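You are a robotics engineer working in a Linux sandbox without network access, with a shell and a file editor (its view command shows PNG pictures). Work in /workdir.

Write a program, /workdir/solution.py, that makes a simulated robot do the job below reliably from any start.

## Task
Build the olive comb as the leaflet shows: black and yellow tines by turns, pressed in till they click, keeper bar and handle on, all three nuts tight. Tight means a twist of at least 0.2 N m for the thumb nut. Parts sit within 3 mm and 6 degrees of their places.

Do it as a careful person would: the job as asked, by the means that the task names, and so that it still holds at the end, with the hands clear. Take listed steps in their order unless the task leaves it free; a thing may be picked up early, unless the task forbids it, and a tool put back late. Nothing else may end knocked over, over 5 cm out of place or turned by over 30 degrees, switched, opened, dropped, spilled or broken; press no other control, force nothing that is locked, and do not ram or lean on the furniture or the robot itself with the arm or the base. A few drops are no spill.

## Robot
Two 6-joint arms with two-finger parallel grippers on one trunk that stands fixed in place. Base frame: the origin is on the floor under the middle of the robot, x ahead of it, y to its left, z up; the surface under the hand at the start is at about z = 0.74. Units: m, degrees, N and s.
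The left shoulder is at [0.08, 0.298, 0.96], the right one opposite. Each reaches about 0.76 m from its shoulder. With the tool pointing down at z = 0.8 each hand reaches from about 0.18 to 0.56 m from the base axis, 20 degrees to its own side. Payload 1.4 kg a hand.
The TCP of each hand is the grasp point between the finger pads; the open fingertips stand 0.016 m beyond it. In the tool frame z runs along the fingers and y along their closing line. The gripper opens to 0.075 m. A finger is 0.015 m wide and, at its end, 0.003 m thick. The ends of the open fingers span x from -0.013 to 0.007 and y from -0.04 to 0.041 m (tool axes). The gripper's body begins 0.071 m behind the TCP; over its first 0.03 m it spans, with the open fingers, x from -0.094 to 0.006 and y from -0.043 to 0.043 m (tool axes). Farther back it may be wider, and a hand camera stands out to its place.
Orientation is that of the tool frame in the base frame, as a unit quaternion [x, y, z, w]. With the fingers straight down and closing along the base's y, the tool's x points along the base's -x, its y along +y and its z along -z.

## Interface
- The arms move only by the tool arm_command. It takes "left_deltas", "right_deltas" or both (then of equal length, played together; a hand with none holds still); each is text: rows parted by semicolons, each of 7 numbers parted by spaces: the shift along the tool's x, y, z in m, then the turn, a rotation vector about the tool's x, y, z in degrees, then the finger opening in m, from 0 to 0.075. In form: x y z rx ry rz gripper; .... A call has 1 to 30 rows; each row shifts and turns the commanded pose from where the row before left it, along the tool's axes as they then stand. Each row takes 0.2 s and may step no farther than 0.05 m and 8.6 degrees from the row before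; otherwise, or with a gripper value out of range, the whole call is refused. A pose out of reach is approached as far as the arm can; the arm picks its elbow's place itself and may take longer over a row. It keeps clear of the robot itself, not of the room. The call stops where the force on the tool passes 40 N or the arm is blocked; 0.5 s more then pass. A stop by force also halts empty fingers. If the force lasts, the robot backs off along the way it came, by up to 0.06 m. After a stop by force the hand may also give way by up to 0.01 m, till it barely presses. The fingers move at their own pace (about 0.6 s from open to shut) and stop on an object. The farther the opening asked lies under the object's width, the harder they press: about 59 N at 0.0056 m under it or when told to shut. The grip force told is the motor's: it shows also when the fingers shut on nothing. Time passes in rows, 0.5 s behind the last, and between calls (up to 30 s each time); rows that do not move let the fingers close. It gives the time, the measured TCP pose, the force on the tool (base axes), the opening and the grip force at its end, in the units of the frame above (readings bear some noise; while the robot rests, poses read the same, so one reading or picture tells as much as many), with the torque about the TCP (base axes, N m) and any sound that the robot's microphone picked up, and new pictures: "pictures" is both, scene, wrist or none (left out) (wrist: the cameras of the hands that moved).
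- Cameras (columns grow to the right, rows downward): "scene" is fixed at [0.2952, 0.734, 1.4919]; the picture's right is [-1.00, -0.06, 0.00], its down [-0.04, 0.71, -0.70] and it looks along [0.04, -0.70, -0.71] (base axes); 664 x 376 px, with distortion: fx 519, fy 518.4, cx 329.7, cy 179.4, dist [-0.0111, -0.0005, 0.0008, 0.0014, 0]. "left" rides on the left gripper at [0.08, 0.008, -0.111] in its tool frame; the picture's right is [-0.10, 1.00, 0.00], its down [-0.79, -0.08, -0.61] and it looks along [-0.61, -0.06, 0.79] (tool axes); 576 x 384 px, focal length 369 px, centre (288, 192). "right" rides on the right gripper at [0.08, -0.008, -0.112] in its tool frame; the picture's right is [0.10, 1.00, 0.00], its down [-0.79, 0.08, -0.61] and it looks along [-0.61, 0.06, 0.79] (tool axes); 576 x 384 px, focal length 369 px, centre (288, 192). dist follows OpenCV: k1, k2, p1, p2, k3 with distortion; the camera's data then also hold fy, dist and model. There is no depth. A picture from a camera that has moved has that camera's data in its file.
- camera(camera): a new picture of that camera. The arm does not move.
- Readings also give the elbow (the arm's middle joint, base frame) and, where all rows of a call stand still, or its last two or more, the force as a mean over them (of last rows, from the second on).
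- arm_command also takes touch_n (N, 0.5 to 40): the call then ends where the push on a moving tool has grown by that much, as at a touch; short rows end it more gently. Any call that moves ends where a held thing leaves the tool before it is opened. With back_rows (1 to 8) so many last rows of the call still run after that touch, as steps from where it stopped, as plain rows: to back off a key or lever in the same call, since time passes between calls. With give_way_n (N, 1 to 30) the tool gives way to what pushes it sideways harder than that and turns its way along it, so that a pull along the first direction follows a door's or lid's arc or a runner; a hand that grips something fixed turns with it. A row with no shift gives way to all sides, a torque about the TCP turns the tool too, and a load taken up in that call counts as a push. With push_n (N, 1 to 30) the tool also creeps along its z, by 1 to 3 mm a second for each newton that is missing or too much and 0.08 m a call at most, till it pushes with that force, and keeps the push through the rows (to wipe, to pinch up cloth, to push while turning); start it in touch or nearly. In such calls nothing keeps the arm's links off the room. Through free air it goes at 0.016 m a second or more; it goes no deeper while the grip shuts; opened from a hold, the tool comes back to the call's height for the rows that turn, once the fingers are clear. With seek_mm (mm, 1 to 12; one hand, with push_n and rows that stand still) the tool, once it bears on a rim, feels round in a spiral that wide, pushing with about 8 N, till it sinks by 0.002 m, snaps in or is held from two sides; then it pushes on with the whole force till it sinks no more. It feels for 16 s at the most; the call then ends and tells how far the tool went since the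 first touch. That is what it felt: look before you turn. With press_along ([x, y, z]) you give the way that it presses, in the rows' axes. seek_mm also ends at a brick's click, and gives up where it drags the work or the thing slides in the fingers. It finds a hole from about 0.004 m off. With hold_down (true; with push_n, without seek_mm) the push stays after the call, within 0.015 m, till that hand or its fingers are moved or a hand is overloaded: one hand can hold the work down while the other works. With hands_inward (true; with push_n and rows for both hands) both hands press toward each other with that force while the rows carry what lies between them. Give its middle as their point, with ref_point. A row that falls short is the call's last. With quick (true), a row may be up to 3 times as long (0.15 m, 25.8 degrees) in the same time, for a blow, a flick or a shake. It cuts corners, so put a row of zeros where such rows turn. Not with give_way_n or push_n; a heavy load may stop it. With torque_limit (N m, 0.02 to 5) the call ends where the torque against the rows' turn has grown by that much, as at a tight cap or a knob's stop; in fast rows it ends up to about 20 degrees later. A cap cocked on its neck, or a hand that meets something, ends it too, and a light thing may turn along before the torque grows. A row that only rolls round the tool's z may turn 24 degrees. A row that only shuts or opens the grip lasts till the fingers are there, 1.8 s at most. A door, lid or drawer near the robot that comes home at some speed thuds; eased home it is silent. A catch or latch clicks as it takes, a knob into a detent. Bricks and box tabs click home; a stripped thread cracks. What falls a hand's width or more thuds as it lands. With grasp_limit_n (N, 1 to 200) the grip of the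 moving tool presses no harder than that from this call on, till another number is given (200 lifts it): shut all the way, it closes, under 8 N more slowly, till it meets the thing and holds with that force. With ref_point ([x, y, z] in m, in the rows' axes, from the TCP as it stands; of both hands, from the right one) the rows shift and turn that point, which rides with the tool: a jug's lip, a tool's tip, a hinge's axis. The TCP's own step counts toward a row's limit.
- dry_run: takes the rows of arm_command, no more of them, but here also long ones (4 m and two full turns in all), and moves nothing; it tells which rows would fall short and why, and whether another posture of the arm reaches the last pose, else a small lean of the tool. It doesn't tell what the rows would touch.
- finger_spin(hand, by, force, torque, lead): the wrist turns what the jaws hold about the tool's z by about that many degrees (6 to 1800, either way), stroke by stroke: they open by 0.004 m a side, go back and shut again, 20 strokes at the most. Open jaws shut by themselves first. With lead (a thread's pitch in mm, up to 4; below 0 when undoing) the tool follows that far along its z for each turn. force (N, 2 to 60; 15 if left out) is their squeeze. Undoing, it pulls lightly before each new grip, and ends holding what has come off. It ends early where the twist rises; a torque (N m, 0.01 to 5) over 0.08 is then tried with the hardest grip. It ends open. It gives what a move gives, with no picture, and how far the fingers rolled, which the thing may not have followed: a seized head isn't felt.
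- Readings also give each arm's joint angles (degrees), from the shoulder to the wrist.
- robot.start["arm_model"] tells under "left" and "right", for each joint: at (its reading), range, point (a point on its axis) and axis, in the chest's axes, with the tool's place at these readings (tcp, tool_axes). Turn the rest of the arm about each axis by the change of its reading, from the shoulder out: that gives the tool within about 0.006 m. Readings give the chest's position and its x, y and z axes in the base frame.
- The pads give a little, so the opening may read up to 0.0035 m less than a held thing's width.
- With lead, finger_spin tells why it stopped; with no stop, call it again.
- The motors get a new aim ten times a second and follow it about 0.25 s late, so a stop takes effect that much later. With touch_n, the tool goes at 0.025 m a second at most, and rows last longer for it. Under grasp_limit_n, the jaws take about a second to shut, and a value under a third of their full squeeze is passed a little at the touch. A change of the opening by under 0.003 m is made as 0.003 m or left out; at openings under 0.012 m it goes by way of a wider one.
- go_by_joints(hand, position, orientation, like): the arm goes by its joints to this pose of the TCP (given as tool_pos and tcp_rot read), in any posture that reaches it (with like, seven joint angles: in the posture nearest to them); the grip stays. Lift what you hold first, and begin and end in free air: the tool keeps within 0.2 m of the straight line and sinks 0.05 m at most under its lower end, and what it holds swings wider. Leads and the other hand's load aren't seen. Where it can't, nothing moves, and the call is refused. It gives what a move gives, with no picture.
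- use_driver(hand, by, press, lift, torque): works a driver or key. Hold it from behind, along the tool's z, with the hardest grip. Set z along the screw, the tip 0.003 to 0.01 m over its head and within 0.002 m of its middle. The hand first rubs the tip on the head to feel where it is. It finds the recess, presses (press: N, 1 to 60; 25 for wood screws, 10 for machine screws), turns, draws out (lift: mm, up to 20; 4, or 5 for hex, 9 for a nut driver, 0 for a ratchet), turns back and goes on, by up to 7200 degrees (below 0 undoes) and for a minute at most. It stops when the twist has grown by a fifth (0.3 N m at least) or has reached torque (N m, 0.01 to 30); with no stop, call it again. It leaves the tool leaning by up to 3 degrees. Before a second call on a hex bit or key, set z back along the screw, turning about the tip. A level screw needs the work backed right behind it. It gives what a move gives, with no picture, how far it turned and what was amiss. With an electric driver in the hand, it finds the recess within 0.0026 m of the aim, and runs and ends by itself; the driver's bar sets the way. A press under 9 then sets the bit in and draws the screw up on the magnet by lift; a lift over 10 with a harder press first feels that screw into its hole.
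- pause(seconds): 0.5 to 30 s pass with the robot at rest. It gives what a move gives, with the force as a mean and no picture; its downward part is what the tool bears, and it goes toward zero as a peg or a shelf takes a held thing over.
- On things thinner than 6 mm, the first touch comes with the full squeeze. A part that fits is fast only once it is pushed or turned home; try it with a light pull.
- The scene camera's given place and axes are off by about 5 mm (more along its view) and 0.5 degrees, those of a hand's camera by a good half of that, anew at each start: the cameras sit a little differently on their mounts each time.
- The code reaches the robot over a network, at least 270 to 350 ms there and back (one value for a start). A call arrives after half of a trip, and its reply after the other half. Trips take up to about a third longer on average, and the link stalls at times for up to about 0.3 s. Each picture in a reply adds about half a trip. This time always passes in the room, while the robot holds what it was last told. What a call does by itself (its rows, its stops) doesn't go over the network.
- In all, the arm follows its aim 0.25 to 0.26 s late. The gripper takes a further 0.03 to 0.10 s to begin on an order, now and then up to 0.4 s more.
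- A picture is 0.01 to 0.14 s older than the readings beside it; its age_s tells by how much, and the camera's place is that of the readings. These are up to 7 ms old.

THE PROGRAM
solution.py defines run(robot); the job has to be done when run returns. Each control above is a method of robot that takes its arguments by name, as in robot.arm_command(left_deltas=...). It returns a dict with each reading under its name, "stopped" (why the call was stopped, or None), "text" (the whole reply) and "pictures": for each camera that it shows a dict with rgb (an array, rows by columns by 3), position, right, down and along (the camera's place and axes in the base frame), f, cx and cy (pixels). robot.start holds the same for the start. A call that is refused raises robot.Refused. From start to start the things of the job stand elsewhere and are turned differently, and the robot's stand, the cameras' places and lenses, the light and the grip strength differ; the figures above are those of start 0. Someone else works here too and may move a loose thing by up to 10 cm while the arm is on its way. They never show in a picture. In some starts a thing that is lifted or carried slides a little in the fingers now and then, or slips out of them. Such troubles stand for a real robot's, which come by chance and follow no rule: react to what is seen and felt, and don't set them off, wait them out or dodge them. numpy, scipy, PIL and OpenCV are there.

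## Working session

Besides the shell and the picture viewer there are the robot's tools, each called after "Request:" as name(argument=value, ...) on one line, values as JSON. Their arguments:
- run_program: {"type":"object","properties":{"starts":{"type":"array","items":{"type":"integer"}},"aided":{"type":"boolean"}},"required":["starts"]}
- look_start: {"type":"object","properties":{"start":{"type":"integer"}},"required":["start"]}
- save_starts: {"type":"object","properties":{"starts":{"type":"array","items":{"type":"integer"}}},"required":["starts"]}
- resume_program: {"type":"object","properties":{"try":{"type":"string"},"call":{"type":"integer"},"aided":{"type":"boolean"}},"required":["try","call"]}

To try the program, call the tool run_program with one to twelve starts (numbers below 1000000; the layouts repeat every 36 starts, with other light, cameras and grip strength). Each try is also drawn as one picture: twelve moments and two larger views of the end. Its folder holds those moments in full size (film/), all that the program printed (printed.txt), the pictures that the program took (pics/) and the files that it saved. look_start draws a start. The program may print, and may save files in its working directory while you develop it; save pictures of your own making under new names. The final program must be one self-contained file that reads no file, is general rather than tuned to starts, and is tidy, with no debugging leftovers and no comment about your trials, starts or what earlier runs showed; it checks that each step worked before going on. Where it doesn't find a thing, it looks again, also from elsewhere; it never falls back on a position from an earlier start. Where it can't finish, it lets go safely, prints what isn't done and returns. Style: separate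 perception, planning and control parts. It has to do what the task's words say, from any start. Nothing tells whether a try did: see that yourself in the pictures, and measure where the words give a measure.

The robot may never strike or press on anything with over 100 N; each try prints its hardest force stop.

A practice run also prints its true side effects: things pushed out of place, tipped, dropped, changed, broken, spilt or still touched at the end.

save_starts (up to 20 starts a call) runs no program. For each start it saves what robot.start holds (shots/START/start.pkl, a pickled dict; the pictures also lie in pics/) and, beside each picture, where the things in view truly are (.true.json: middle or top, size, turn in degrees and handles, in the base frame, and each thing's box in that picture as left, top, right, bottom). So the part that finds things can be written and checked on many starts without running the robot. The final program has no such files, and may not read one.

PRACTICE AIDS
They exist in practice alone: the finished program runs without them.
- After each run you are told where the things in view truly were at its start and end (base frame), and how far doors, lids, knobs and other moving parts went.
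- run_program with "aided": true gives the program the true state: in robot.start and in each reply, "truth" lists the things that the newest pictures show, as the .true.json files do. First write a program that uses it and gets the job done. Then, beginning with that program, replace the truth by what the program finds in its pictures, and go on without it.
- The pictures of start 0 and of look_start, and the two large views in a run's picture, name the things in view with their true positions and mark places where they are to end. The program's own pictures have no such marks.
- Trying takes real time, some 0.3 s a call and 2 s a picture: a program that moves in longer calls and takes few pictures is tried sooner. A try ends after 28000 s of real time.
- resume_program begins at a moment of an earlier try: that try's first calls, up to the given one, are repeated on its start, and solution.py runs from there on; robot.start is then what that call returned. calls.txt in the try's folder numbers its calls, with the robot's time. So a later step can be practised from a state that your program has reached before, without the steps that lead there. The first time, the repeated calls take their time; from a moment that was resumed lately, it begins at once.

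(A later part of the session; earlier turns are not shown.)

```bash
cd /workdir && cat src/a_geometry.py src/b_shapes.py
```

```text
"""Build the olive comb: yellow tines, black tines, keeper bar, two nuts, handle, last nut.

The file has five parts.
  Models      poses, the arm's kinematics and the shapes of the parts
  Perception  fits the shapes to the pictures, and calibrates the arms as it does so
  Planning    grasps, places on the table and collision-free paths
  Control     rows for the arms, with the joints' friction taken out
  Job         the leaflet's steps, each of them checked
Poses are 4 x 4 matrices. Lengths are metres, but the drawings of the shapes are in millimetres.
"""
import contextlib
import copy
import functools
import itertools
from dataclasses import dataclass

import cv2
import numpy as np
from scipy.ndimage import gaussian_filter1d
from scipy.spatial import cKDTree
from scipy.spatial.transform import Rotation

MM = 1e-3
DEG = np.pi / 180
TABLE_Z = 0.74
SIDES = ("left", "right")
OTHER = {"left": "right", "right": "left"}


class Trouble(Exception):
    """A step did not work out."""


class Lost(Trouble):
    """A thing is not where it was taken to be."""

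    def __init__(self, name):
        super().__init__(f"the {name} is not where it was")
        self.name = name


# =============================================================================================
# Models: poses
# =============================================================================================

def pose(rotation=np.eye(3), position=(0, 0, 0)):
    out = np.eye(4)
    out[:3, :3], out[:3, 3] = rotation, position
    return out


def shift(x=0.0, y=0.0, z=0.0):
    return pose(position=(x, y, z))


def turn(x=0.0, y=0.0, z=0.0):
    """The pose that a rotation vector stands for."""
    return pose(cv2.Rodrigues(np.array([x, y, z], float))[0])


def nudge(six):
    """The pose of a shift and a rotation vector."""
    return shift(*six[:3]) @ turn(*six[3:])


def rotation_vector(frame):
    return Rotation.from_matrix(frame[..., :3, :3]).as_rotvec()


def inverse(frame):
    return np.linalg.inv(frame)


def apply(frame, points):
    """Points (n x 3) as one pose, or each of a stack of poses, moves them."""
    return points @ np.swapaxes(frame[..., :3, :3], -1, -2) + frame[..., None, :3, 3]


def length(vectors):
    return np.linalg.norm(vectors, axis=-1)


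def unit(vectors):
    return vectors / np.maximum(length(vectors), 1e-12)[..., None]


def wrap(angle, period=2 * np.pi):
    return (angle + period / 2) % period - period / 2


def on_table(x, y, yaw):
    """One pose, or a stack of poses, flat on the table."""
    x, y, yaw = np.broadcast_arrays(x, y, yaw)
    out = np.zeros(x.shape + (4, 4)) + shift(z=TABLE_Z)
    out[..., 0, 0] = out[..., 1, 1] = np.cos(yaw)
    out[..., 1, 0], out[..., 0, 1] = np.sin(yaw), -np.sin(yaw)
    out[..., 0, 3], out[..., 1, 3] = x, y
    return out


def yaw_of(frame):
    return np.arctan2(frame[..., 1, 0], frame[..., 0, 0])


def tilt_of(frame):
    return np.arccos(np.clip(frame[..., 2, 2], -1, 1))


def between(start, end, shares):
    """Poses along the straight way from one pose to another."""
    spin = rotation_vector(inverse(start) @ end)
    way = end[:3, 3] - start[:3, 3]
    return np.array([shift(*(way * s)) @ start @ turn(*(spin * s)) for s in shares])


def hinge_twists(points, axes):
    """The twists (6 x n: velocity at the origin, spin) of unit turns about lines."""
    return np.c_[np.cross(points, axes), axes].T


def frame_twists(frame):
    """The twists (6 x 6) of unit shifts along, and unit turns about, a frame's axes."""
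    shifts = np.vstack([frame[:3, :3], np.zeros((3, 3))])
    return np.hstack([shifts, hinge_twists(frame[:3, 3], frame[:3, :3].T)])


def from_axes(axes, position):
    """The pose with the proper rotation that is nearest to three rounded axes."""
    u, _, vt = np.linalg.svd(np.transpose(axes))
    return pose(u @ vt, position)


# =============================================================================================
# Models: the arm
# =============================================================================================

ARM_BASE = {"left": shift(0.06, 0.3, 0.96), "right": shift(0.06, -0.3, 0.96)}
READING_SIGNS = {"left": np.array([-1, 1, 1, 1, 1, 1]), "right": np.array([1, 1, 1, 1, -1, -1])}
READING_ZEROS = np.array([0, 0, 90, 90, 90, 0])
JOINT_LOW = np.array([-120, -60, -88, -178, -88, -118]) * DEG
JOINT_HIGH = np.array([120, 118, 85, -2, 88, 118]) * DEG
JOINT_AXES = np.array([[0, 0, 1], [0, 1, 0], [0, 1, 0], [0, 1, 0], [1, 0, 0], [0, 0, 1.0]])
LINKS = np.array([[0, 0, 0], [20, 0, 0], [0, 0, 264], [245, 0, 60], [0, 0, -74], [0, 0, 0]]) * MM
LINK_SHIFTS = [shift(*link) for link in LINKS]
JOINT_SPINS = [np.pad(np.cross(np.eye(3), axis), (0, 1)) for axis in JOINT_AXES]
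FINGERS_DOWN = turn(y=np.pi)
WRIST_TO_TOOL = FINGERS_DOWN @ shift(0.044, 0, 0.1663)
CAMERA_MOUNT = {
    "left": from_axes([[-0.0974, 0.9953, 0], [-0.7872, -0.077, -0.6119], [-0.609, -0.0597, 0.791]],
                      (0.0802, 0.0081, -0.1118)),
    "right": from_axes([[0.0974, 0.9953, 0], [-0.7872, 0.077, -0.6119], [-0.609, 0.0597, 0.791]],
                       (0.0802, -0.0081, -0.1118)),
}


def link_frames(joints):
    """The frames after each joint, and then the tool's, from the arm's base."""
    frames = [np.eye(4)]
    angles = np.moveaxis(joints, -1, 0)[..., None, None]
    for link, spin, sine, cosine in zip(LINK_SHIFTS, JOINT_SPINS, np.sin(angles), np.cos(angles)):
        frames.append(frames[-1] @ (link + sine * spin + (1 - cosine) * (spin @ spin)))
    return np.array(frames[1:] + [frames[-1] @ WRIST_TO_TOOL])


def joint_twists(frames):
    axes = np.einsum("nij,nj->ni", frames[:6, :3, :3], JOINT_AXES)
    return hinge_twists(frames[:6, :3, 3], axes)


def solve_joints(tools):
    """Joint angles for tool poses (from the arm's base), and the reach that is left over."""
    wrist = tools @ inverse(WRIST_TO_TOOL)
    x, y, z = np.moveaxis(wrist[..., :3, 3], -1, 0)
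    swing = np.arctan2(y, x)
    rest = on_table(0, 0, -swing)[..., :3, :3] @ wrist[..., :3, :3]
    pitch = np.arctan2(rest[..., 0, 2], rest[..., 2, 2])
    sway = -np.arcsin(np.clip(rest[..., 1, 2], -1, 1))
    roll = np.arctan2(rest[..., 1, 0], rest[..., 1, 1])
    ahead = np.hypot(x, y) - LINKS[1, 0] - LINKS[4, 2] * np.sin(pitch)
    up = z - LINKS[4, 2] * np.cos(pitch)
    upper, fore, span = length(LINKS[2]), length(LINKS[3]), np.hypot(ahead, up)
    bend = np.arccos(np.clip((span**2 - upper**2 - fore**2) / (2 * upper * fore), -1, 1))
    shoulder = np.arctan2(ahead, up) - np.arctan2(fore * np.sin(bend), upper + fore * np.cos(bend))
    elbow = bend - np.arctan2(LINKS[3, 0], LINKS[3, 2])
    joints = np.stack([swing, shoulder, elbow, pitch - shoulder - elbow, sway, roll], -1)
    return joints, upper + fore - span


def sag_loads(joints):
    """Roughly the torques (N m) of the arm's own weight on shoulder and elbow."""
    shoulder, elbow = joints[..., 1], joints[..., 2]
    on_elbow = 4.2 * np.cos(shoulder + elbow - 0.24)
    return np.stack([7.2 * np.sin(shoulder) + on_elbow, on_elbow], -1)


def stretch(joints):
    """Zero while the elbow is well bent, and about one when it is nearly straight."""
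    return ((-joints[..., 2:3] - 10 * DEG).clip(0) / (50 * DEG))**1.6


def leaning(heading, lean, cant=0.0):
    """The tool's orientation when it points down, and ahead by `lean` towards `heading`.

    The closing line stays level, unless `cant` turns the tool about its own x axis.
    """
    return turn(z=heading) @ turn(y=-lean) @ FINGERS_DOWN @ turn(x=cant)


# =============================================================================================
# Models: the shapes of the parts
# =============================================================================================

ORANGE, GREEN, YELLOW, BLACK, METAL, WOOD, REDDISH, BRIGHT, DARK, CREASE = range(10)
PLAIN = -1                      # hides what lies behind it, but its own edges are not used

SOCKET_TOP = 24 * MM
SOCKET_X = np.arange(-5, 6) * 20 * MM
RACK_TOP = 16 * MM
TINE_PEG = 11 * MM              # a tine's origin is under its collar, above the peg
TINE_HEIGHT = {BLACK: 88 * MM, YELLOW: 66 * MM}
RACK_SLOTS = {BLACK: [shift((i - 2.5) * 36 * MM, 24 * MM, RACK_TOP) for i in range(6)],
              YELLOW: [shift((i - 2) * 36 * MM, -24 * MM, RACK_TOP) for i in range(5)]}
BAR_SEAT = shift(z=28 * MM)
HANDLE_HOLE = 68 * MM           # from the handle's middle, along its y
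HANDLE_SEAT = shift(y=-62 * MM - HANDLE_HOLE)
NUT_WIDTH = 27 * MM
NUT_LOBES = 0.8 * MM            # by which its rim is not round
PITCH = 1 * MM


@dataclass(frozen=True)
class Stud:
    """A stud in the head's frame: its place, its top and the face that its nut bears on."""
    x: float
    y: float
    top: float
    seat: float


BAR_STUDS = (Stud(143 * MM, 0, 53 * MM, 40 * MM), Stud(-143 * MM, 0, 53 * MM, 40 * MM))
HANDLE_STUD = Stud(0, -62 * MM, 31.5 * MM, 19 * MM)


class Solid:
    """A convex body between two polygons that have as many corners."""

    def __init__(self, low, high, look):
        low, high = np.array(low, float) * MM, np.array(high, float) * MM
        n = len(low)
        this = np.arange(n)
        after = (this + 1) % n
        self.look = look
        self.corners = np.vstack([low, high])
        self.middle = self.corners.mean(0)
        normals = np.vstack([np.cross(high[after] - low, high - low[after]),
                             np.cross(low, low[after]).sum(0), np.cross(high, high[after]).sum(0)])
        faces = np.vstack([(low + low[after] + high + high[after]) / 4, low.mean(0), high.mean(0)])
        self.normals = unit(normals) * np.sign(((faces - self.middle) * normals).sum(1))[:, None]
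        self.offsets = (self.normals * faces).sum(1)
        self.starts = np.vstack([low, low, high])
        self.ends = np.vstack([high, low[after], high[after]])
        self.face_a = self.normals[np.tile(this, 3)]
        self.face_b = self.normals[np.r_[(this - 1) % n, [n] * n, [n + 1] * n]]


class Loop:
    """A closed line on a face; `look` says how its inside differs from its outside."""

    def __init__(self, points, look, facing=1):
        self.look = look
        self.starts = np.array(points, float) * MM
        self.ends = np.roll(self.starts, -1, 0)
        self.middle = self.starts.mean(0)
        self.face_a = np.tile([0.0, 0.0, facing], (len(self.starts), 1))
        self.face_b = -self.face_a


class Shape:
    """Solids and loops, and probes: points that should (+) or should not (-) show a colour.

    Edges under the height `shaded` are lost in the thing's own shadow.
    """

    def __init__(self, solids, loops=(), probes=(), shaded=-np.inf):
        parts = [*solids, *loops]
        counts = [len(part.starts) for part in parts]
        self.solids = solids
        self.probes = [(np.array(points, float) * MM, look, w) for points, look, w in probes]
        self.starts = np.vstack([part.starts for part in parts])
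        self.ends = np.vstack([part.ends for part in parts])
        self.face_a = np.vstack([part.face_a for part in parts])
        self.face_b = np.vstack([part.face_b for part in parts])
        self.middles = np.repeat([part.middle for part in parts], counts, 0)
        self.looks = np.repeat([part.look for part in parts], counts)
        self.looks[np.maximum(self.starts, self.ends)[:, 2] < shaded * MM] = PLAIN
        self.is_loop = np.repeat([isinstance(part, Loop) for part in parts], counts)
        self.corners = np.vstack([solid.corners for solid in solids])
        self.normals = np.vstack([solid.normals for solid in solids])
        self.offsets = np.concatenate([solid.offsets for solid in solids])
        self.first_faces = np.cumsum([0] + [len(solid.offsets) for solid in solids[:-1]])
        self.solid_looks = np.array([solid.look for solid in solids])
        self.centre = (self.corners.min(0) + self.corners.max(0)) / 2
        self.radius = length(self.corners - self.centre).max()

    def cloud(self):
        """Points along all edges and just under all faces, a few millimetres apart."""
        edges = [np.linspace(a, b, int(length(b - a) / (5 * MM)) + 2)
                 for a, b in zip(self.starts, self.ends)]
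        lattice = np.array(grid(*(np.arange(high - 0.1 * MM, low, -10 * MM) for low, high
                                  in zip(self.corners.min(0), self.corners.max(0)))))
        skin = lattice[abs(self.distance(lattice) + 4 * MM) < 4 * MM]
        return thinned(np.vstack([self.corners, *edges, skin]), 4 * MM)

    def distance(self, points):
        """How far points lie outside the shape, at least; below zero inside it."""
        beyond = points @ self.normals.T - self.offsets
        return np.maximum.reduceat(beyond, self.first_faces, -1).min(-1)

    def cast(self, eye, points):
        """The share of the way from the eye to each point at which it meets the shape, and the
        look of what it meets."""
        shares, looks = np.full(len(points), np.inf), np.full(len(points), PLAIN)
        near = length(np.cross(unit(points - eye), self.centre - eye)) < self.radius
        if near.any():
            slope = (points[near] - eye) @ self.normals.T + 1e-15
            crossing = (self.offsets - self.normals @ eye) / slope
            enter = np.maximum.reduceat(np.where(slope < 0, crossing, 0), self.first_faces, 1)
            leave = np.minimum.reduceat(np.where(slope > 0, crossing, 9), self.first_faces, 1)
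            enter[enter >= leave] = np.inf
            shares[near], looks[near] = enter.min(1), self.solid_looks[enter.argmin(1)]
        return shares, looks

    def outline(self, eye, spacing):
        """Points on silhouettes and facing loops, an angle apart: places, outward ways, edges."""
        sight = eye - self.starts
        front_a, front_b = (sight * self.face_a).sum(1) > 0, (sight * self.face_b).sum(1) > 0
        edges = np.flatnonzero((front_a != front_b) & (self.looks != PLAIN)
                               & (front_a | ~self.is_loop))
        angles = length(unit(sight[edges]) - unit(eye - self.ends[edges]))
        passed = np.r_[0, np.cumsum(angles)]
        marks = np.arange(spacing / 2, passed[-1], spacing)
        index = np.searchsorted(passed, marks) - 1
        edges, share = edges[index], (marks - passed[index]) / angles[index]
        along = self.ends[edges] - self.starts[edges]
        points = self.starts[edges] + share[:, None] * along
        outward = unit(np.cross(along, points - eye))
        outward *= np.sign(((points - self.middles[edges]) * outward).sum(1))[:, None]
        return points, outward, edges


def thinned(points, spacing):
    return points[np.unique(np.floor(points / spacing), axis=0, return_index=True)[1]]


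def level(corners, z):
    return [(x, y, z) for x, y in corners]


def rectangle(x0, x1, y0, y1, z):
    return level([(x0, y0), (x1, y0), (x1, y1), (x0, y1)], z)


def circle(x, y, z, radius):
    angles = np.arange(12) * 30 * DEG
    radius = radius * 1.015         # as wide, on average, as the true circle
    return level(zip(x + radius * np.cos(angles), y + radius * np.sin(angles)), z)


def box(x0, x1, y0, y1, z0, z1, look=PLAIN):
    return Solid(rectangle(x0, x1, y0, y1, z0), rectangle(x0, x1, y0, y1, z1), look)


def cone(x, y, z0, z1, r0, r1, look=PLAIN):
    return Solid(circle(x, y, z0, r0), circle(x, y, z1, r1), look)


def grid(*axes):
    return list(itertools.product(*axes))


def head_shape():
    """The origin is on the table under the middle socket; the neck points along -y."""
    web = [(-50.6, -17), (50.6, -17), (16, -60), (-16, -60)]
    solids = [box(-159.3, 159.3, -17, 17, 0.8, 11.2, ORANGE),
              box(-16, 16, -85.8, -17, 0.8, 7, ORANGE),
              Solid(level(web, 0.8), level(web, 5.7), ORANGE)]
    loops = []
    for s in (1, -1):
        solids += [box(s * 127.4, s * 158.5, -12.4, 12.4, 11, 27.7, ORANGE),
                   box(s * 11, s * 16, -85.8, -17, 7, 16, ORANGE)]
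        loops += [Loop(rectangle(s * 127.4, s * 158.5, -12.4, 12.4, 27.7), CREASE),
                  Loop(rectangle(s * 11, s * 16, -85.8, -19, 16), CREASE)]
    for stud in (*BAR_STUDS, HANDLE_STUD):
        solids.append(cone(stud.x / MM, stud.y / MM, 7, stud.top / MM, 3, 3))
    for x in SOCKET_X / MM:
        solids.append(cone(x, 0, 11, 24, 9.1, 9.1, ORANGE))
        loops += [Loop(circle(x, 0, 24, 9.1), CREASE), Loop(circle(x, 0, 22.4, 4.1), DARK)]
    along = np.linspace(-150, 150, 11)
    inside = grid(along, (-9, 9), [8]) + grid((-11, 11), (-30, -45, -60, -76), [7])
    around = (grid(along, [36], [8]) + grid((-150, -110, -70, 70, 110, 150), [-36], [8])
              + grid((-178, 178), (-9, 9), [8]) + grid((-34, 34), [-76], [7]))
    return Shape(solids, loops, [(inside, ORANGE, 1), (around, ORANGE, -1)])


def rack_shape():
    inside = grid(np.linspace(-100, 100, 6), (-38, 0, 38), [16])
    around = grid((-90, -30, 30, 90), (-68, 68), [8]) + grid((-130, 130), (-30, 0, 30), [8])
    return Shape([box(-112, 112, -48, 48, 0, 16)],
                 [Loop(rectangle(-112.1, 112.1, -48.1, 48.1, 16), CREASE)],
                 [(inside, WOOD, 1), (around, WOOD, -1)])


def tine_shape(colour):
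    top = TINE_HEIGHT[colour] / MM
    profile = [(-TINE_PEG / MM, -9, 2.45, 3.68), (-9, 0, 3.68, 3.68), (0, 4.45, 7.5, 7.5),
               (4.45, top - 22, 4.8, 4.8), (top - 22, top, 4.8, 2.3)]
    solids = [cone(0, 0, *piece, colour) for piece in profile]
    return Shape(solids, [], [(grid([0], [0], np.linspace(3, top - 10, 6)), colour, 0.25)])


def bar_shape():
    holes = [(x, 6) for x in SOCKET_X / MM] + [(stud.x / MM, 3.7) for stud in BAR_STUDS]
    loops = [Loop(rectangle(-160, 160, -12, 12, 12), BRIGHT)]
    loops += [Loop(circle(x, 0, 12, radius), DARK) for x, radius in holes]
    inside = (grid((-154, -132, -116, 116, 132, 154), (-5, 5), [12])
              + grid(range(-90, 91, 20), (-7, 7), [12]))
    around = grid(np.linspace(-150, 150, 9), (-28, 28), [8]) + grid((-172, 172), (-6, 0, 6), [10])
    return Shape([box(-160, 160, -12, 12, 0, 12)], loops,
                 [(inside, METAL, 1), (around, METAL, -1)])


def handle_shape():
    """A rounded wooden grip, and a flat tang along +y."""
    def ring(y, size):
        quarter = np.array([13 + 6.6j, 11.3 + 11.3j, 6.6 + 13j])
        return [(c.real, y, 13 + c.imag) for i in range(4) for c in size * quarter * 1j**i]

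    rings = [ring(*at) for at in ((-92.7, 0.62), (-91, 0.86), (-86.3, 1), (32.4, 1), (37.1, 0.86),
                                  (38.8, 0.62))]
    grip = [Solid(a, b, WOOD) for a, b in itertools.pairwise(rings)]
    loops = [Loop(rectangle(-10, 10, 38, 91.8, 19.1), CREASE),
             Loop(circle(0, HANDLE_HOLE / MM, 19.1, 3.75), DARK)]
    along = np.linspace(-82, 28, 6)
    around = grid((-29, 29), along, [13]) + grid((-5, 5), (-110, 56), [13])
    return Shape([*grip, box(-10, 10, 36, 92, 7, 19.1)], loops,
                 [(grid((-5, 5), along, [13]), WOOD, 0.7), (around, WOOD, -0.9),
                  (grid((-4, 4), (48, 58, 82), [19]), METAL, 0.3),
                  (grid((-24, 24), (58, 82), [13]), METAL, -0.3)], shaded=8)


def nut_shape():
    return Shape([cone(0, 0, 0, 4.7, 6, 6), cone(0, 0, 4.7, 17, 13.1, 13.1, GREEN)],
                 [Loop(circle(0, 0, 17, 3.1), DARK)],
                 [(circle(0, 0, 12, 8), GREEN, 1), (circle(0, 0, 11, 25), GREEN, -2)])


def leaflet_shape():
    """A sheet that leans on its stand, known by the three rows of combs that are drawn on it."""
    def strokes(middles):
        return [(x + along, -96.5 + 0.451 * (up - 0.2 * along), 0.892 * (up - 0.2 * along))
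                for x, up in middles for along in (-36, -12, 12, 36)]

    drawn = [(0, 216), (133, 216), (-133, 120), (0, 120), (133, 120), (-133, 46), (0, 46)]
    blank = [(x, up + 24) for x, up in drawn] + [(x, up - 28) for x, up in drawn]
    return Shape([Solid(rectangle(-210, 210, -96.5, 96.5, 0), rectangle(-210, 210, 35, 40, 265),
                        PLAIN)], [],
                 [(strokes([(-133, 216)]), ORANGE, 0.4), (strokes(drawn), REDDISH, 0.6),
                  (strokes(blank), REDDISH, -0.6)])


@functools.lru_cache(maxsize=None)
def hand_shape(gap_mm, stroke_mm=0):
    """Fingers, gripper body, wrist motor and camera, in the tool's frame.

    With a stroke, the fingers fill all the room that they pass through as they open by that much.
    """
    camera = [[(x, y, z) for x, z in ((89, -105), (102, -122), (85, -136), (71, -118))]
              for y in (-20, 20)]
    solids = [box(-94, 6, -43, 43, -101, -70), cone(-44, 0, -240, -101, 36, 36),
              Solid(*camera, PLAIN), box(-10, 80, -12, 12, -130, -114)]
    sections = [(16, -6.5, 3), (-12, -28, 7.5), (-40, -54, 19), (-56, -88, 25), (-70, -88, 28)]
    for s in (1, -1):
        rings = [rectangle(back, 6.3, s * gap_mm / 2, s * ((gap_mm + stroke_mm) / 2 + thick), z)
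                 for z, back, thick in sections]
        solids += [Solid(a, b, PLAIN) for a, b in itertools.pairwise(rings)]
    return Shape(solids)


# A finger's outline as its own camera sees it, from the outer flank over the tip to the back edge;
# y counts from the pad.
FINGER_OUTLINE = np.array([[6.47, 24.6, -54], [6.08, 7.47, -11.91], [6.2, 2.55, 15.32],
                           [4.77, 0.26, 15.9], [-7.64, -0.37, 12.4], [-47.34, 1.99, -32.43]]) * MM

TINES = {f"{word} tine {i + 1}": colour for word, colour in (("yellow", YELLOW), ("black", BLACK))
         for i in range(len(RACK_SLOTS[colour]))}
NUTS = ("nut 1", "nut 2", "nut 3")
SHAPES = {"head": head_shape(), "rack": rack_shape(), "bar": bar_shape(), "handle": handle_shape(),
          "leaflet": leaflet_shape(), **{name: nut_shape() for name in NUTS},
          **{name: tine_shape(colour) for name, colour in TINES.items()}}
LYING = {name: shift(z=7.5 * MM) @ turn(y=np.pi / 2 + 4.5 * MM / TINE_HEIGHT[TINES[name]])
         if name in TINES else np.eye(4) for name in SHAPES}     # how each thing rests on the table
```

```bash
cd /workdir && cat src/c_perception.py | head -420
```

```text
# =============================================================================================
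# Perception: pictures
# =============================================================================================

def ramp(values, low, high):
    return np.clip((values - low) / (high - low), 0, 1)


def sample(image, pixels):
    """The image at a two-dimensional array of pixel places."""
    pixels = pixels.astype(np.float32)
    return cv2.remap(image, pixels[..., 0], pixels[..., 1], cv2.INTER_LINEAR,
                     borderMode=cv2.BORDER_REPLICATE)


class View:
    """One picture, with a map for each look, and masks of what the camera's own hand hides and of
    what hand and load cover."""

    def __init__(self, camera, picture):
        self.camera = camera
        self.focal = np.array([picture["f"], picture.get("fy", picture["f"])])
        self.centre = np.array([picture["cx"], picture["cy"]]) - 0.5
        rgb = np.asarray(picture["rgb"], np.float32)
        if picture.get("dist") is not None:
            lens = np.c_[np.diag([*self.focal, 1])[:, :2], [*self.centre, 1]]
            rgb = cv2.undistort(rgb, lens, np.asarray(picture["dist"], float))
        self.rgb = cv2.GaussianBlur(rgb, (0, 0), 0.6)
        self.hidden, self.covered = np.zeros((2, *rgb.shape[:2]), np.uint8)
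        self.eye = self.colour = self.maps = None

    def pixels(self, points):
        """Where points, given in the camera's frame, show."""
        return points[..., :2] / np.maximum(points[..., 2:], 1e-3) * self.focal + self.centre

    def lookup(self, image, pixels, outside=0):
        """The image at the nearest pixels, and `outside` near and beyond its rim."""
        size = np.array(image.shape[1::-1])
        inside = ((pixels > 2) & (pixels < size - 3)).all(-1)
        index = np.clip(pixels + 0.5, 0, size - 1).astype(int)
        return np.where(inside, image[index[..., 1], index[..., 0]], outside)

    def shows(self, pixels):
        return self.lookup(self.hidden, pixels, 1) == 0

    def paint(self, mask, polygon):
        cv2.fillPoly(mask, [self.pixels(polygon).clip(-5000, 5000).round().astype(np.int32)], 1)

    def hide_fingers(self, mount, gap):
        finger = np.vstack([[0.006, 0.033, -0.075], FINGER_OUTLINE, [-0.075, 0.002, -0.065]])
        slides = np.array(rectangle(0.007, -0.2, -0.05, 0.05, -0.062))
        for polygon in (*((finger + [0, gap / 2, 0]) * [1, s, 1] for s in (1, -1)), slides):
            self.paint(self.hidden, apply(inverse(mount), polygon))
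        self.hidden = cv2.dilate(self.hidden, np.ones((7, 7), np.uint8))
        self.covered |= self.hidden

    def cover(self, shape, in_camera):
        for solid in shape.solids:
            corners = apply(in_camera, solid.corners)
            rim = cv2.convexHull(self.pixels(corners).astype(np.float32), returnPoints=False)
            self.paint(self.covered, corners[rim.ravel()])

    def classify(self, eye):
        """Balance the colours on the table's top, and work out the map of each look."""
        self.eye = eye
        spots = np.array(grid(np.arange(0.3, 0.75, 0.01), np.arange(-0.55, 0.45, 0.01), [TABLE_Z]))
        pixels = self.pixels(apply(inverse(eye), spots))
        pixels = pixels[self.shows(pixels)].astype(int)
        seen = self.rgb[pixels[:, 1], pixels[:, 0]]
        if len(seen) < 100:
            seen = self.rgb[::6, ::6].reshape(-1, 3)
        pale = (seen.max(1) > 85) & (seen.max(1) < 248) & (seen.min(1) > 0.5 * seen.max(1))
        self.colour = self.rgb / np.maximum(np.median(seen[pale] if pale.any() else seen, 0), 1)
        red, green, blue = cv2.split(self.colour)
        total, top = red + green + blue + 0.15, self.colour.max(2)
        redness, yellowness = (red - green) / total, (green - blue) / total
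        greenness = (green - np.maximum(red, 0.7 * red + 0.3 * blue)) / np.minimum(total, 1.8)
        glare = ramp(self.rgb[..., 1], 170, 225)      # washes colours out
        self.maps = {
            ORANGE: ramp(redness, 0.08, 0.28),
            GREEN: ramp(greenness, 0.03 - 0.01 * glare, 0.14 - 0.08 * glare),
            YELLOW: ramp(yellowness, 0.14, 0.3) * ramp(redness, 0.2, 0.12),
            BLACK: ramp(top, 0.75, 0.3),
            METAL: ramp(-yellowness, 0.01, 0.04) * ramp(top, 0.6, 0.85),
            WOOD: ramp(redness + yellowness, 0.02, 0.12) * ramp(redness, 0.22, 0.14),
            REDDISH: ramp(redness, 0.03, 0.11),
            BRIGHT: ramp(blue, 0, 2),
            DARK: ramp(top, 1.5, 0),
            CREASE: total / 3,
        }

    def shows_table(self, spots):
        """For those of these spots that are in view, whether they have the table's colour."""
        pixels = self.pixels(apply(inverse(self.eye), spots))
        colours = sample(self.colour, pixels[None])[0][self.shows(pixels)]
        return colours.min(1) > np.maximum(0.6, 0.86 * colours.max(1))

    def find_edges(self, pixels, normals, looks, reach):
        """How far along its normal each expected edge shows, and whether it does at all."""
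        steps = np.arange(-reach.max() - 2, reach.max() + 2.01, 0.5)
        lines = pixels[:, None] + normals[:, None] * steps[:, None]
        profile = np.zeros(lines.shape[:2])
        for look in np.unique(looks):
            profile[looks == look] = sample(self.maps[look], lines[looks == look])
        fall = -7 * gaussian_filter1d(profile, 2, axis=1, order=1, mode="nearest")
        fall[looks == CREASE] = abs(fall[looks == CREASE])
        fall *= ((fall >= np.roll(fall, 1, 1)) & (fall > np.roll(fall, -1, 1))
                 & (abs(steps) <= reach[:, None]) & self.shows(lines))
        best = (fall / (1 + (steps / reach[:, None])**2)).argmax(1)
        found = fall[np.arange(len(best)), best] > 0.15

        fine = np.arange(-2.5, 2.51, 0.25)
        places = steps[best][:, None] + fine
        colours = sample(self.colour, pixels[:, None] + normals[:, None] * places[..., None])
        contrast = colours[:, -3:].mean(1) - colours[:, :3].mean(1)
        slope = np.clip(np.diff((colours * contrast[:, None]).sum(2), axis=1), 0, None)**2 + 1e-12
        return (slope * (places[:, 1:] - 0.125)).sum(1) / slope.sum(1), found

    def colour_score(self, probes, poses):
        """How well the colours agree with a thing's probes, for each of its possible poses."""
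        in_camera = (inverse(self.eye) @ poses).astype(np.float32)
        score = np.zeros(len(poses))
        for points, look, weight in probes:
            pixels = self.pixels(apply(in_camera, points.astype(np.float32)))
            doubt = 0.3 if weight > 0 else 0.1
            image = np.where(self.covered, doubt, self.maps[look])
            score += weight * self.lookup(image, pixels, doubt).mean(1)
        return score / sum(weight for _, _, weight in probes if weight > 0)


def fit_mount(side, shots):
    """The camera's pose on its hand, from the outline of the fingers in (view, gap) pairs."""
    counts = [14, 8, 3, 5, 14]
    piece = np.repeat(np.arange(len(counts)), counts)
    share = np.concatenate([(np.arange(n) + 1.5) / (n + 2) for n in counts])[:, None]
    greys = [view.rgb.mean(2) for view, _ in shots]

    def outline(error, view, gap):
        to_camera = inverse(CAMERA_MOUNT[side] @ nudge(error))
        pixels, normals = [], []
        for s in (1, -1):
            corners = view.pixels(apply(to_camera, (FINGER_OUTLINE + [0, gap / 2, 0]) * [1, s, 1]))
            along = np.diff(corners, axis=0)[piece]
            pixels.append(corners[piece] + share * along)
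            normals.append(s * unit(along[:, ::-1] * [-1, 1]))
        return np.vstack(pixels), np.vstack(normals)

    def contrast(error):
        total = 0.0
        for (view, gap), grey in zip(shots, greys):
            pixels, normals = outline(error, view, gap)
            inside, outside = sample(grey, np.array([pixels - 3 * normals, pixels + 3 * normals]))
            total += np.clip(outside - inside, -50, 50).sum()
        return total

    across = np.arange(-7, 7.1, 1.0)
    error = max((np.r_[np.array(offset) * MM, 0, 0, 0]
                 for offset in grid(across, across, range(-9, 10, 3))), key=contrast)
    prior = np.diag(1 / np.array([4 * MM] * 3 + [0.25 * DEG] * 3)**2)
    for reach in (6, 5, 4, 3, 3, 3):
        steps = np.arange(-reach, reach + 0.01, 0.25)
        stiffness, pull = prior.copy(), -prior @ error
        for (view, gap), grey in zip(shots, greys):
            pixels, normals = outline(error, view, gap)
            rise = np.diff(sample(grey, pixels[:, None] + normals[:, None] * steps[:, None]))
            crest = np.clip(rise - rise.max(1, keepdims=True) / 2, 0, None) + 1e-9
            miss = crest @ (steps[1:] - 0.125) / crest.sum(1)
            weight = (rise.max(1) > 3) / (1 + (4 * miss / reach)**2)**2
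            slopes = np.array([((outline(error + step, view, gap)[0] - pixels) * normals).sum(1)
                               for step in np.eye(6) * 1e-5]) / 1e-5
            stiffness += (slopes * weight) @ slopes.T
            pull += (slopes * weight) @ miss
        error = error + np.linalg.solve(stiffness, pull)
    return CAMERA_MOUNT[side] @ nudge(error)


# =============================================================================================
# Perception: what is where
# =============================================================================================

def spread(across, up, tilt, yaw):
    """Standard deviations of a pose, given in millimetres and degrees."""
    return np.array([across * MM, across * MM, up * MM, tilt * DEG, tilt * DEG, yaw * DEG])


# What an arm's readings may be off by: its base, its joints' zeros, what is added to these as the
# arm stretches, its sag, its tool, a rest that holds only near the present posture, and the play in
# its first joint.
BASE, ZEROS, STRETCH, SAG, TOOL, LOCAL, PLAY = (
    slice(*ends) for ends in itertools.pairwise((0, 6, 12, 18, 20, 26, 32, 33)))
ARM_SPREAD = np.r_[spread(12, 6, 1, 0.3), np.array([0.5, 1, 1, 3.5, 2.5, 3]) * DEG,
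                   np.array([0.4, 0.15, 0.2, 0.3, 0.3, 0.3]) * DEG, [0.1 * DEG] * 2,
                   spread(1.5, 1.5, 0.3, 0.3), spread(0.7, 0.7, 0.15, 0.15), 0.09 * DEG]
BACKLASH = 0.08 * DEG


@dataclass
class Edges:
    """Expected edge points, each in the frame of the thing that owns it."""
    owners: np.ndarray
    points: np.ndarray
    outward: np.ndarray
    looks: np.ndarray
    slack: np.ndarray           # pixels by which the true edge may differ from its drawing


@dataclass
class Match:
    """How many of a thing's edge points were in view, and how many of them showed."""
    expected: int = 0
    shown: int = 0

    def __add__(self, other):
        return Match(self.expected + other.expected, self.shown + other.shown)

    @property
    def share(self):
        return self.shown / max(self.expected, 1)


class World:
    """A Kalman filter over the poses of the things and the errors of arms and cameras.

    A thing's pose counts from its parent: a hand, another thing, or None for the room.
    """

    def __init__(self, scene_picture):
        axes = [scene_picture[key] for key in ("right", "down", "along")]
        self.scene_as_told = from_axes(axes, scene_picture["position"])
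        self.mount = dict(CAMERA_MOUNT)
        self.joints, self.gap, self.block = {}, {}, {}
        self.table = None       # two corners of what is known to be table
        self.mishaps = []       # tool poses that did not work out
        size = 0
        for name in (*SIDES, "scene", *SHAPES):
            self.block[name] = size + np.arange(len(ARM_SPREAD) if name in SIDES else 6)
            size += len(self.block[name])
        self.covariance = np.zeros((size, size))
        self.start_over()

    def start_over(self):
        self.parent, self.place = {}, {}
        self.errors = {side: np.zeros(len(ARM_SPREAD)) for side in SIDES}
        self.covariance *= 0
        for side in SIDES:
            self.loosen(side, ARM_SPREAD)
        self.put("scene", self.scene_as_told, spread(5, 10, 0.5, 0.5))

    def fork(self):
        """A copy to try things on."""
        return copy.deepcopy(self)

    def adopt(self, other):
        self.__dict__.update(other.fork().__dict__)

    # ---- things

    def things(self):
        return [name for name in SHAPES if name in self.place]

    def loose_parts(self):
        """The parts that lie about, and have still to go onto the head."""
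        return [name for name in self.things()
                if self.parent[name] is None and name not in ("head", "rack", "leaflet")]

    def family(self, name):
        """The thing, or hand, and all that rides on it."""
        riders = [other for other in self.things() if self.parent[other] == name]
        return [name] + [member for rider in riders for member in self.family(rider)]

    def put(self, name, place, deviations=np.zeros(6), parent=None):
        self.parent[name], self.place[name] = parent, place
        self.covariance[self.block[name]] = self.covariance[:, self.block[name]] = 0
        self.loosen(name, deviations)

    def loosen(self, name, deviations):
        block = self.block[name]
        self.covariance[block, block] += deviations**2

    def loosen_about(self, name, frame, deviations):
        """Allow for shifts along, and turns about, the axes of a frame in the room."""
        slopes = np.linalg.solve(frame_twists(self.pose(name)), frame_twists(frame)) * deviations
        self.covariance[np.ix_(self.block[name], self.block[name])] += slopes @ slopes.T

    def jostle(self, name, deviations):
        """Allow for shifts and turns of a thing on the table."""
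        self.loosen_about(name, shift(*self.pose(name)[:3, 3]),
                          deviations * [1, 1, 1, 1, 1, name not in NUTS])

    def clasp(self, name, side, hold, deviations):
        """Let a thing ride in a hand, whose pads centre it and square it to their faces."""
        off = self.relative(name, side) @ hold
        in_hand = shift(off[0, 3], 0, off[2, 3]) @ turn(y=rotation_vector(off)[1]) @ inverse(hold)
        self.put(name, in_hand, parent=side)
        self.loosen_about(name, self.pose(side), deviations)

    def held(self, side):
        """The thing in a hand, or None."""
        return next((name for name in self.things() if self.parent[name] == side), None)

    def forget(self, name):
        for member in self.family(name):
            self.place.pop(member, None)
            self.parent.pop(member, None)

    def pose(self, name):
        """The pose of a thing, or of a hand's tool, in the room."""
        if name is None:
            return np.eye(4)
        if name in SIDES:
            return self.arm_frames(name, self.joints[name])[-1]
        return self.pose(self.parent[name]) @ self.place[name]

    def relative(self, name, frame):
        return inverse(self.pose(frame)) @ self.pose(name)

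    def shape(self, name):
        return hand_shape(round(self.gap[name] / MM)) if name in SIDES else SHAPES[name]

    def eye(self, camera):
        return self.pose(camera) @ self.mount.get(camera, np.eye(4))

    # ---- arms

    def read_arm(self, side, joints, gap):
        """Take an arm's new reading; the farther it has moved, the less its local errors hold."""
        moved = joints - self.joints.get(side, joints)
        self.joints[side], self.gap[side] = joints, gap
        self.fade(side, LOCAL, 0.98 * np.exp(-length(moved) / 0.6), 0)
        self.fade(side, PLAY, np.exp(-abs(moved[0]) / (3 * BACKLASH)),
                  -BACKLASH * np.sign(moved[0]))

    def fade(self, side, part, keep, towards):
        block = self.block[side][part]
        self.errors[side][part] = keep * self.errors[side][part] + (1 - keep) * towards
        self.covariance[block] *= keep
        self.covariance[:, block] *= keep
        self.covariance[block, block] += (1 - keep**2) * ARM_SPREAD[part]**2

    def joint_errors(self, side, joints):
        out = self.errors[side][ZEROS] + self.errors[side][STRETCH] * stretch(joints)
        out[..., :1] += self.errors[side][PLAY]
        out[..., 1:3] += self.errors[side][SAG] * sag_loads(joints)
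        return out

    def arm_frames(self, side, joints):
        """Where the links and the tool truly are when the joints read like this."""
        errors = self.errors[side]
        frames = link_frames(joints + self.joint_errors(side, joints))
        frames[-1] = frames[-1] @ nudge(errors[TOOL] + errors[LOCAL])
        return ARM_BASE[side] @ nudge(errors[BASE]) @ frames

    def joints_for(self, side, tools):
        """The readings at which the tool truly has these poses, and the reach left over."""
        errors = self.errors[side]
        joints, spare = solve_joints(inverse(ARM_BASE[side] @ nudge(errors[BASE])) @ tools
                                     @ inverse(nudge(errors[TOOL] + errors[LOCAL])))
        return joints - self.joint_errors(side, joints - errors[ZEROS]), spare

    # ---- filtering

    def twists(self, name):
        """How a thing or hand moves in the room with each entry of the state (6 x n)."""
        if name is None:
            return np.zeros((6, len(self.covariance)))
        if name not in SIDES:
            out = self.twists(self.parent[name])
            out[:, self.block[name]] = frame_twists(self.pose(name))
            return out
        frames = self.arm_frames(name, self.joints[name])
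        hinges, tool = joint_twists(frames), frame_twists(frames[-1])
        out = self.twists(None)
        out[:, self.block[name]] = np.hstack([
            frame_twists(ARM_BASE[name] @ shift(*self.errors[name][:3])), hinges,
            hinges * stretch(self.joints[name]), hinges[:, 1:3] * sag_loads(self.joints[name]),
            tool, tool, hinges[:, :1]])
        return out

    def correct(self, change):
        for side in SIDES:
            self.errors[side] = self.errors[side] + change[self.block[side]]
        for name in self.place:
            self.place[name] = self.place[name] @ nudge(change[self.block[name]])

    def expected_edges(self, view, names):
        """The edge points of these things that nothing hides from the view."""
        eye = self.eye(view.camera)
        spacing = (2.5 if view.camera == "scene" else 4) / view.focal[0]
        parts = []
        for name in names:
            frame, shape = self.pose(name), SHAPES[name]
            points, outward, edges = shape.outline((inverse(frame) @ eye)[:3, 3], spacing)
            parts.append((np.full(len(points), name), points, outward, shape.looks[edges],
                          shape.is_loop[edges], apply(frame, points), outward @ frame[:3, :3].T))
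        columns = [np.concatenate(column) for column in zip(*parts)]
        keep = view.shows(view.pixels(apply(inverse(eye), columns[5])))
        owners, points, outward, looks, is_loop, spots, ways = (c[keep] for c in columns)
        keep = np.ones(len(spots), bool)
        distance = length(spots - eye[:3, 3])
        bodies = [(name, inverse(self.pose(name))) for name in (*self.things(), *SIDES)
                  if name != view.camera]
        for pixels in (0.3, 2.5):
            aside = pixels * distance / view.focal[0]
            beside = spots + ways * aside[:, None]
            for name, to_body in bodies:
                share, look = self.shape(name).cast((to_body @ eye)[:3, 3], apply(to_body, beside))
                allowed = np.where(is_loop & (owners == name), 5 * MM + 2 * aside, MM + aside)
                keep &= (1 - share) * distance < allowed
                dark_on_dark = (looks == BLACK) & (name in SIDES)
                keep &= np.isinf(share) | ~((look == looks) | dark_on_dark)
        slack = np.where(looks == GREEN, NUT_LOBES, 0.15 * MM) * view.focal[0] / distance
        return Edges(owners[keep], points[keep], outward[keep], looks[keep], slack[keep])

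    def project(self, view, edges):
        """The edges' pixels and normals, and how the state moves them along these normals."""
        eye = self.eye(view.camera)
        spots, ways = np.zeros_like(edges.points), np.zeros_like(edges.points)
        groups = [(str(name), edges.owners == name) for name in np.unique(edges.owners)]
        for name, own in groups:
            frame = self.pose(name)
```

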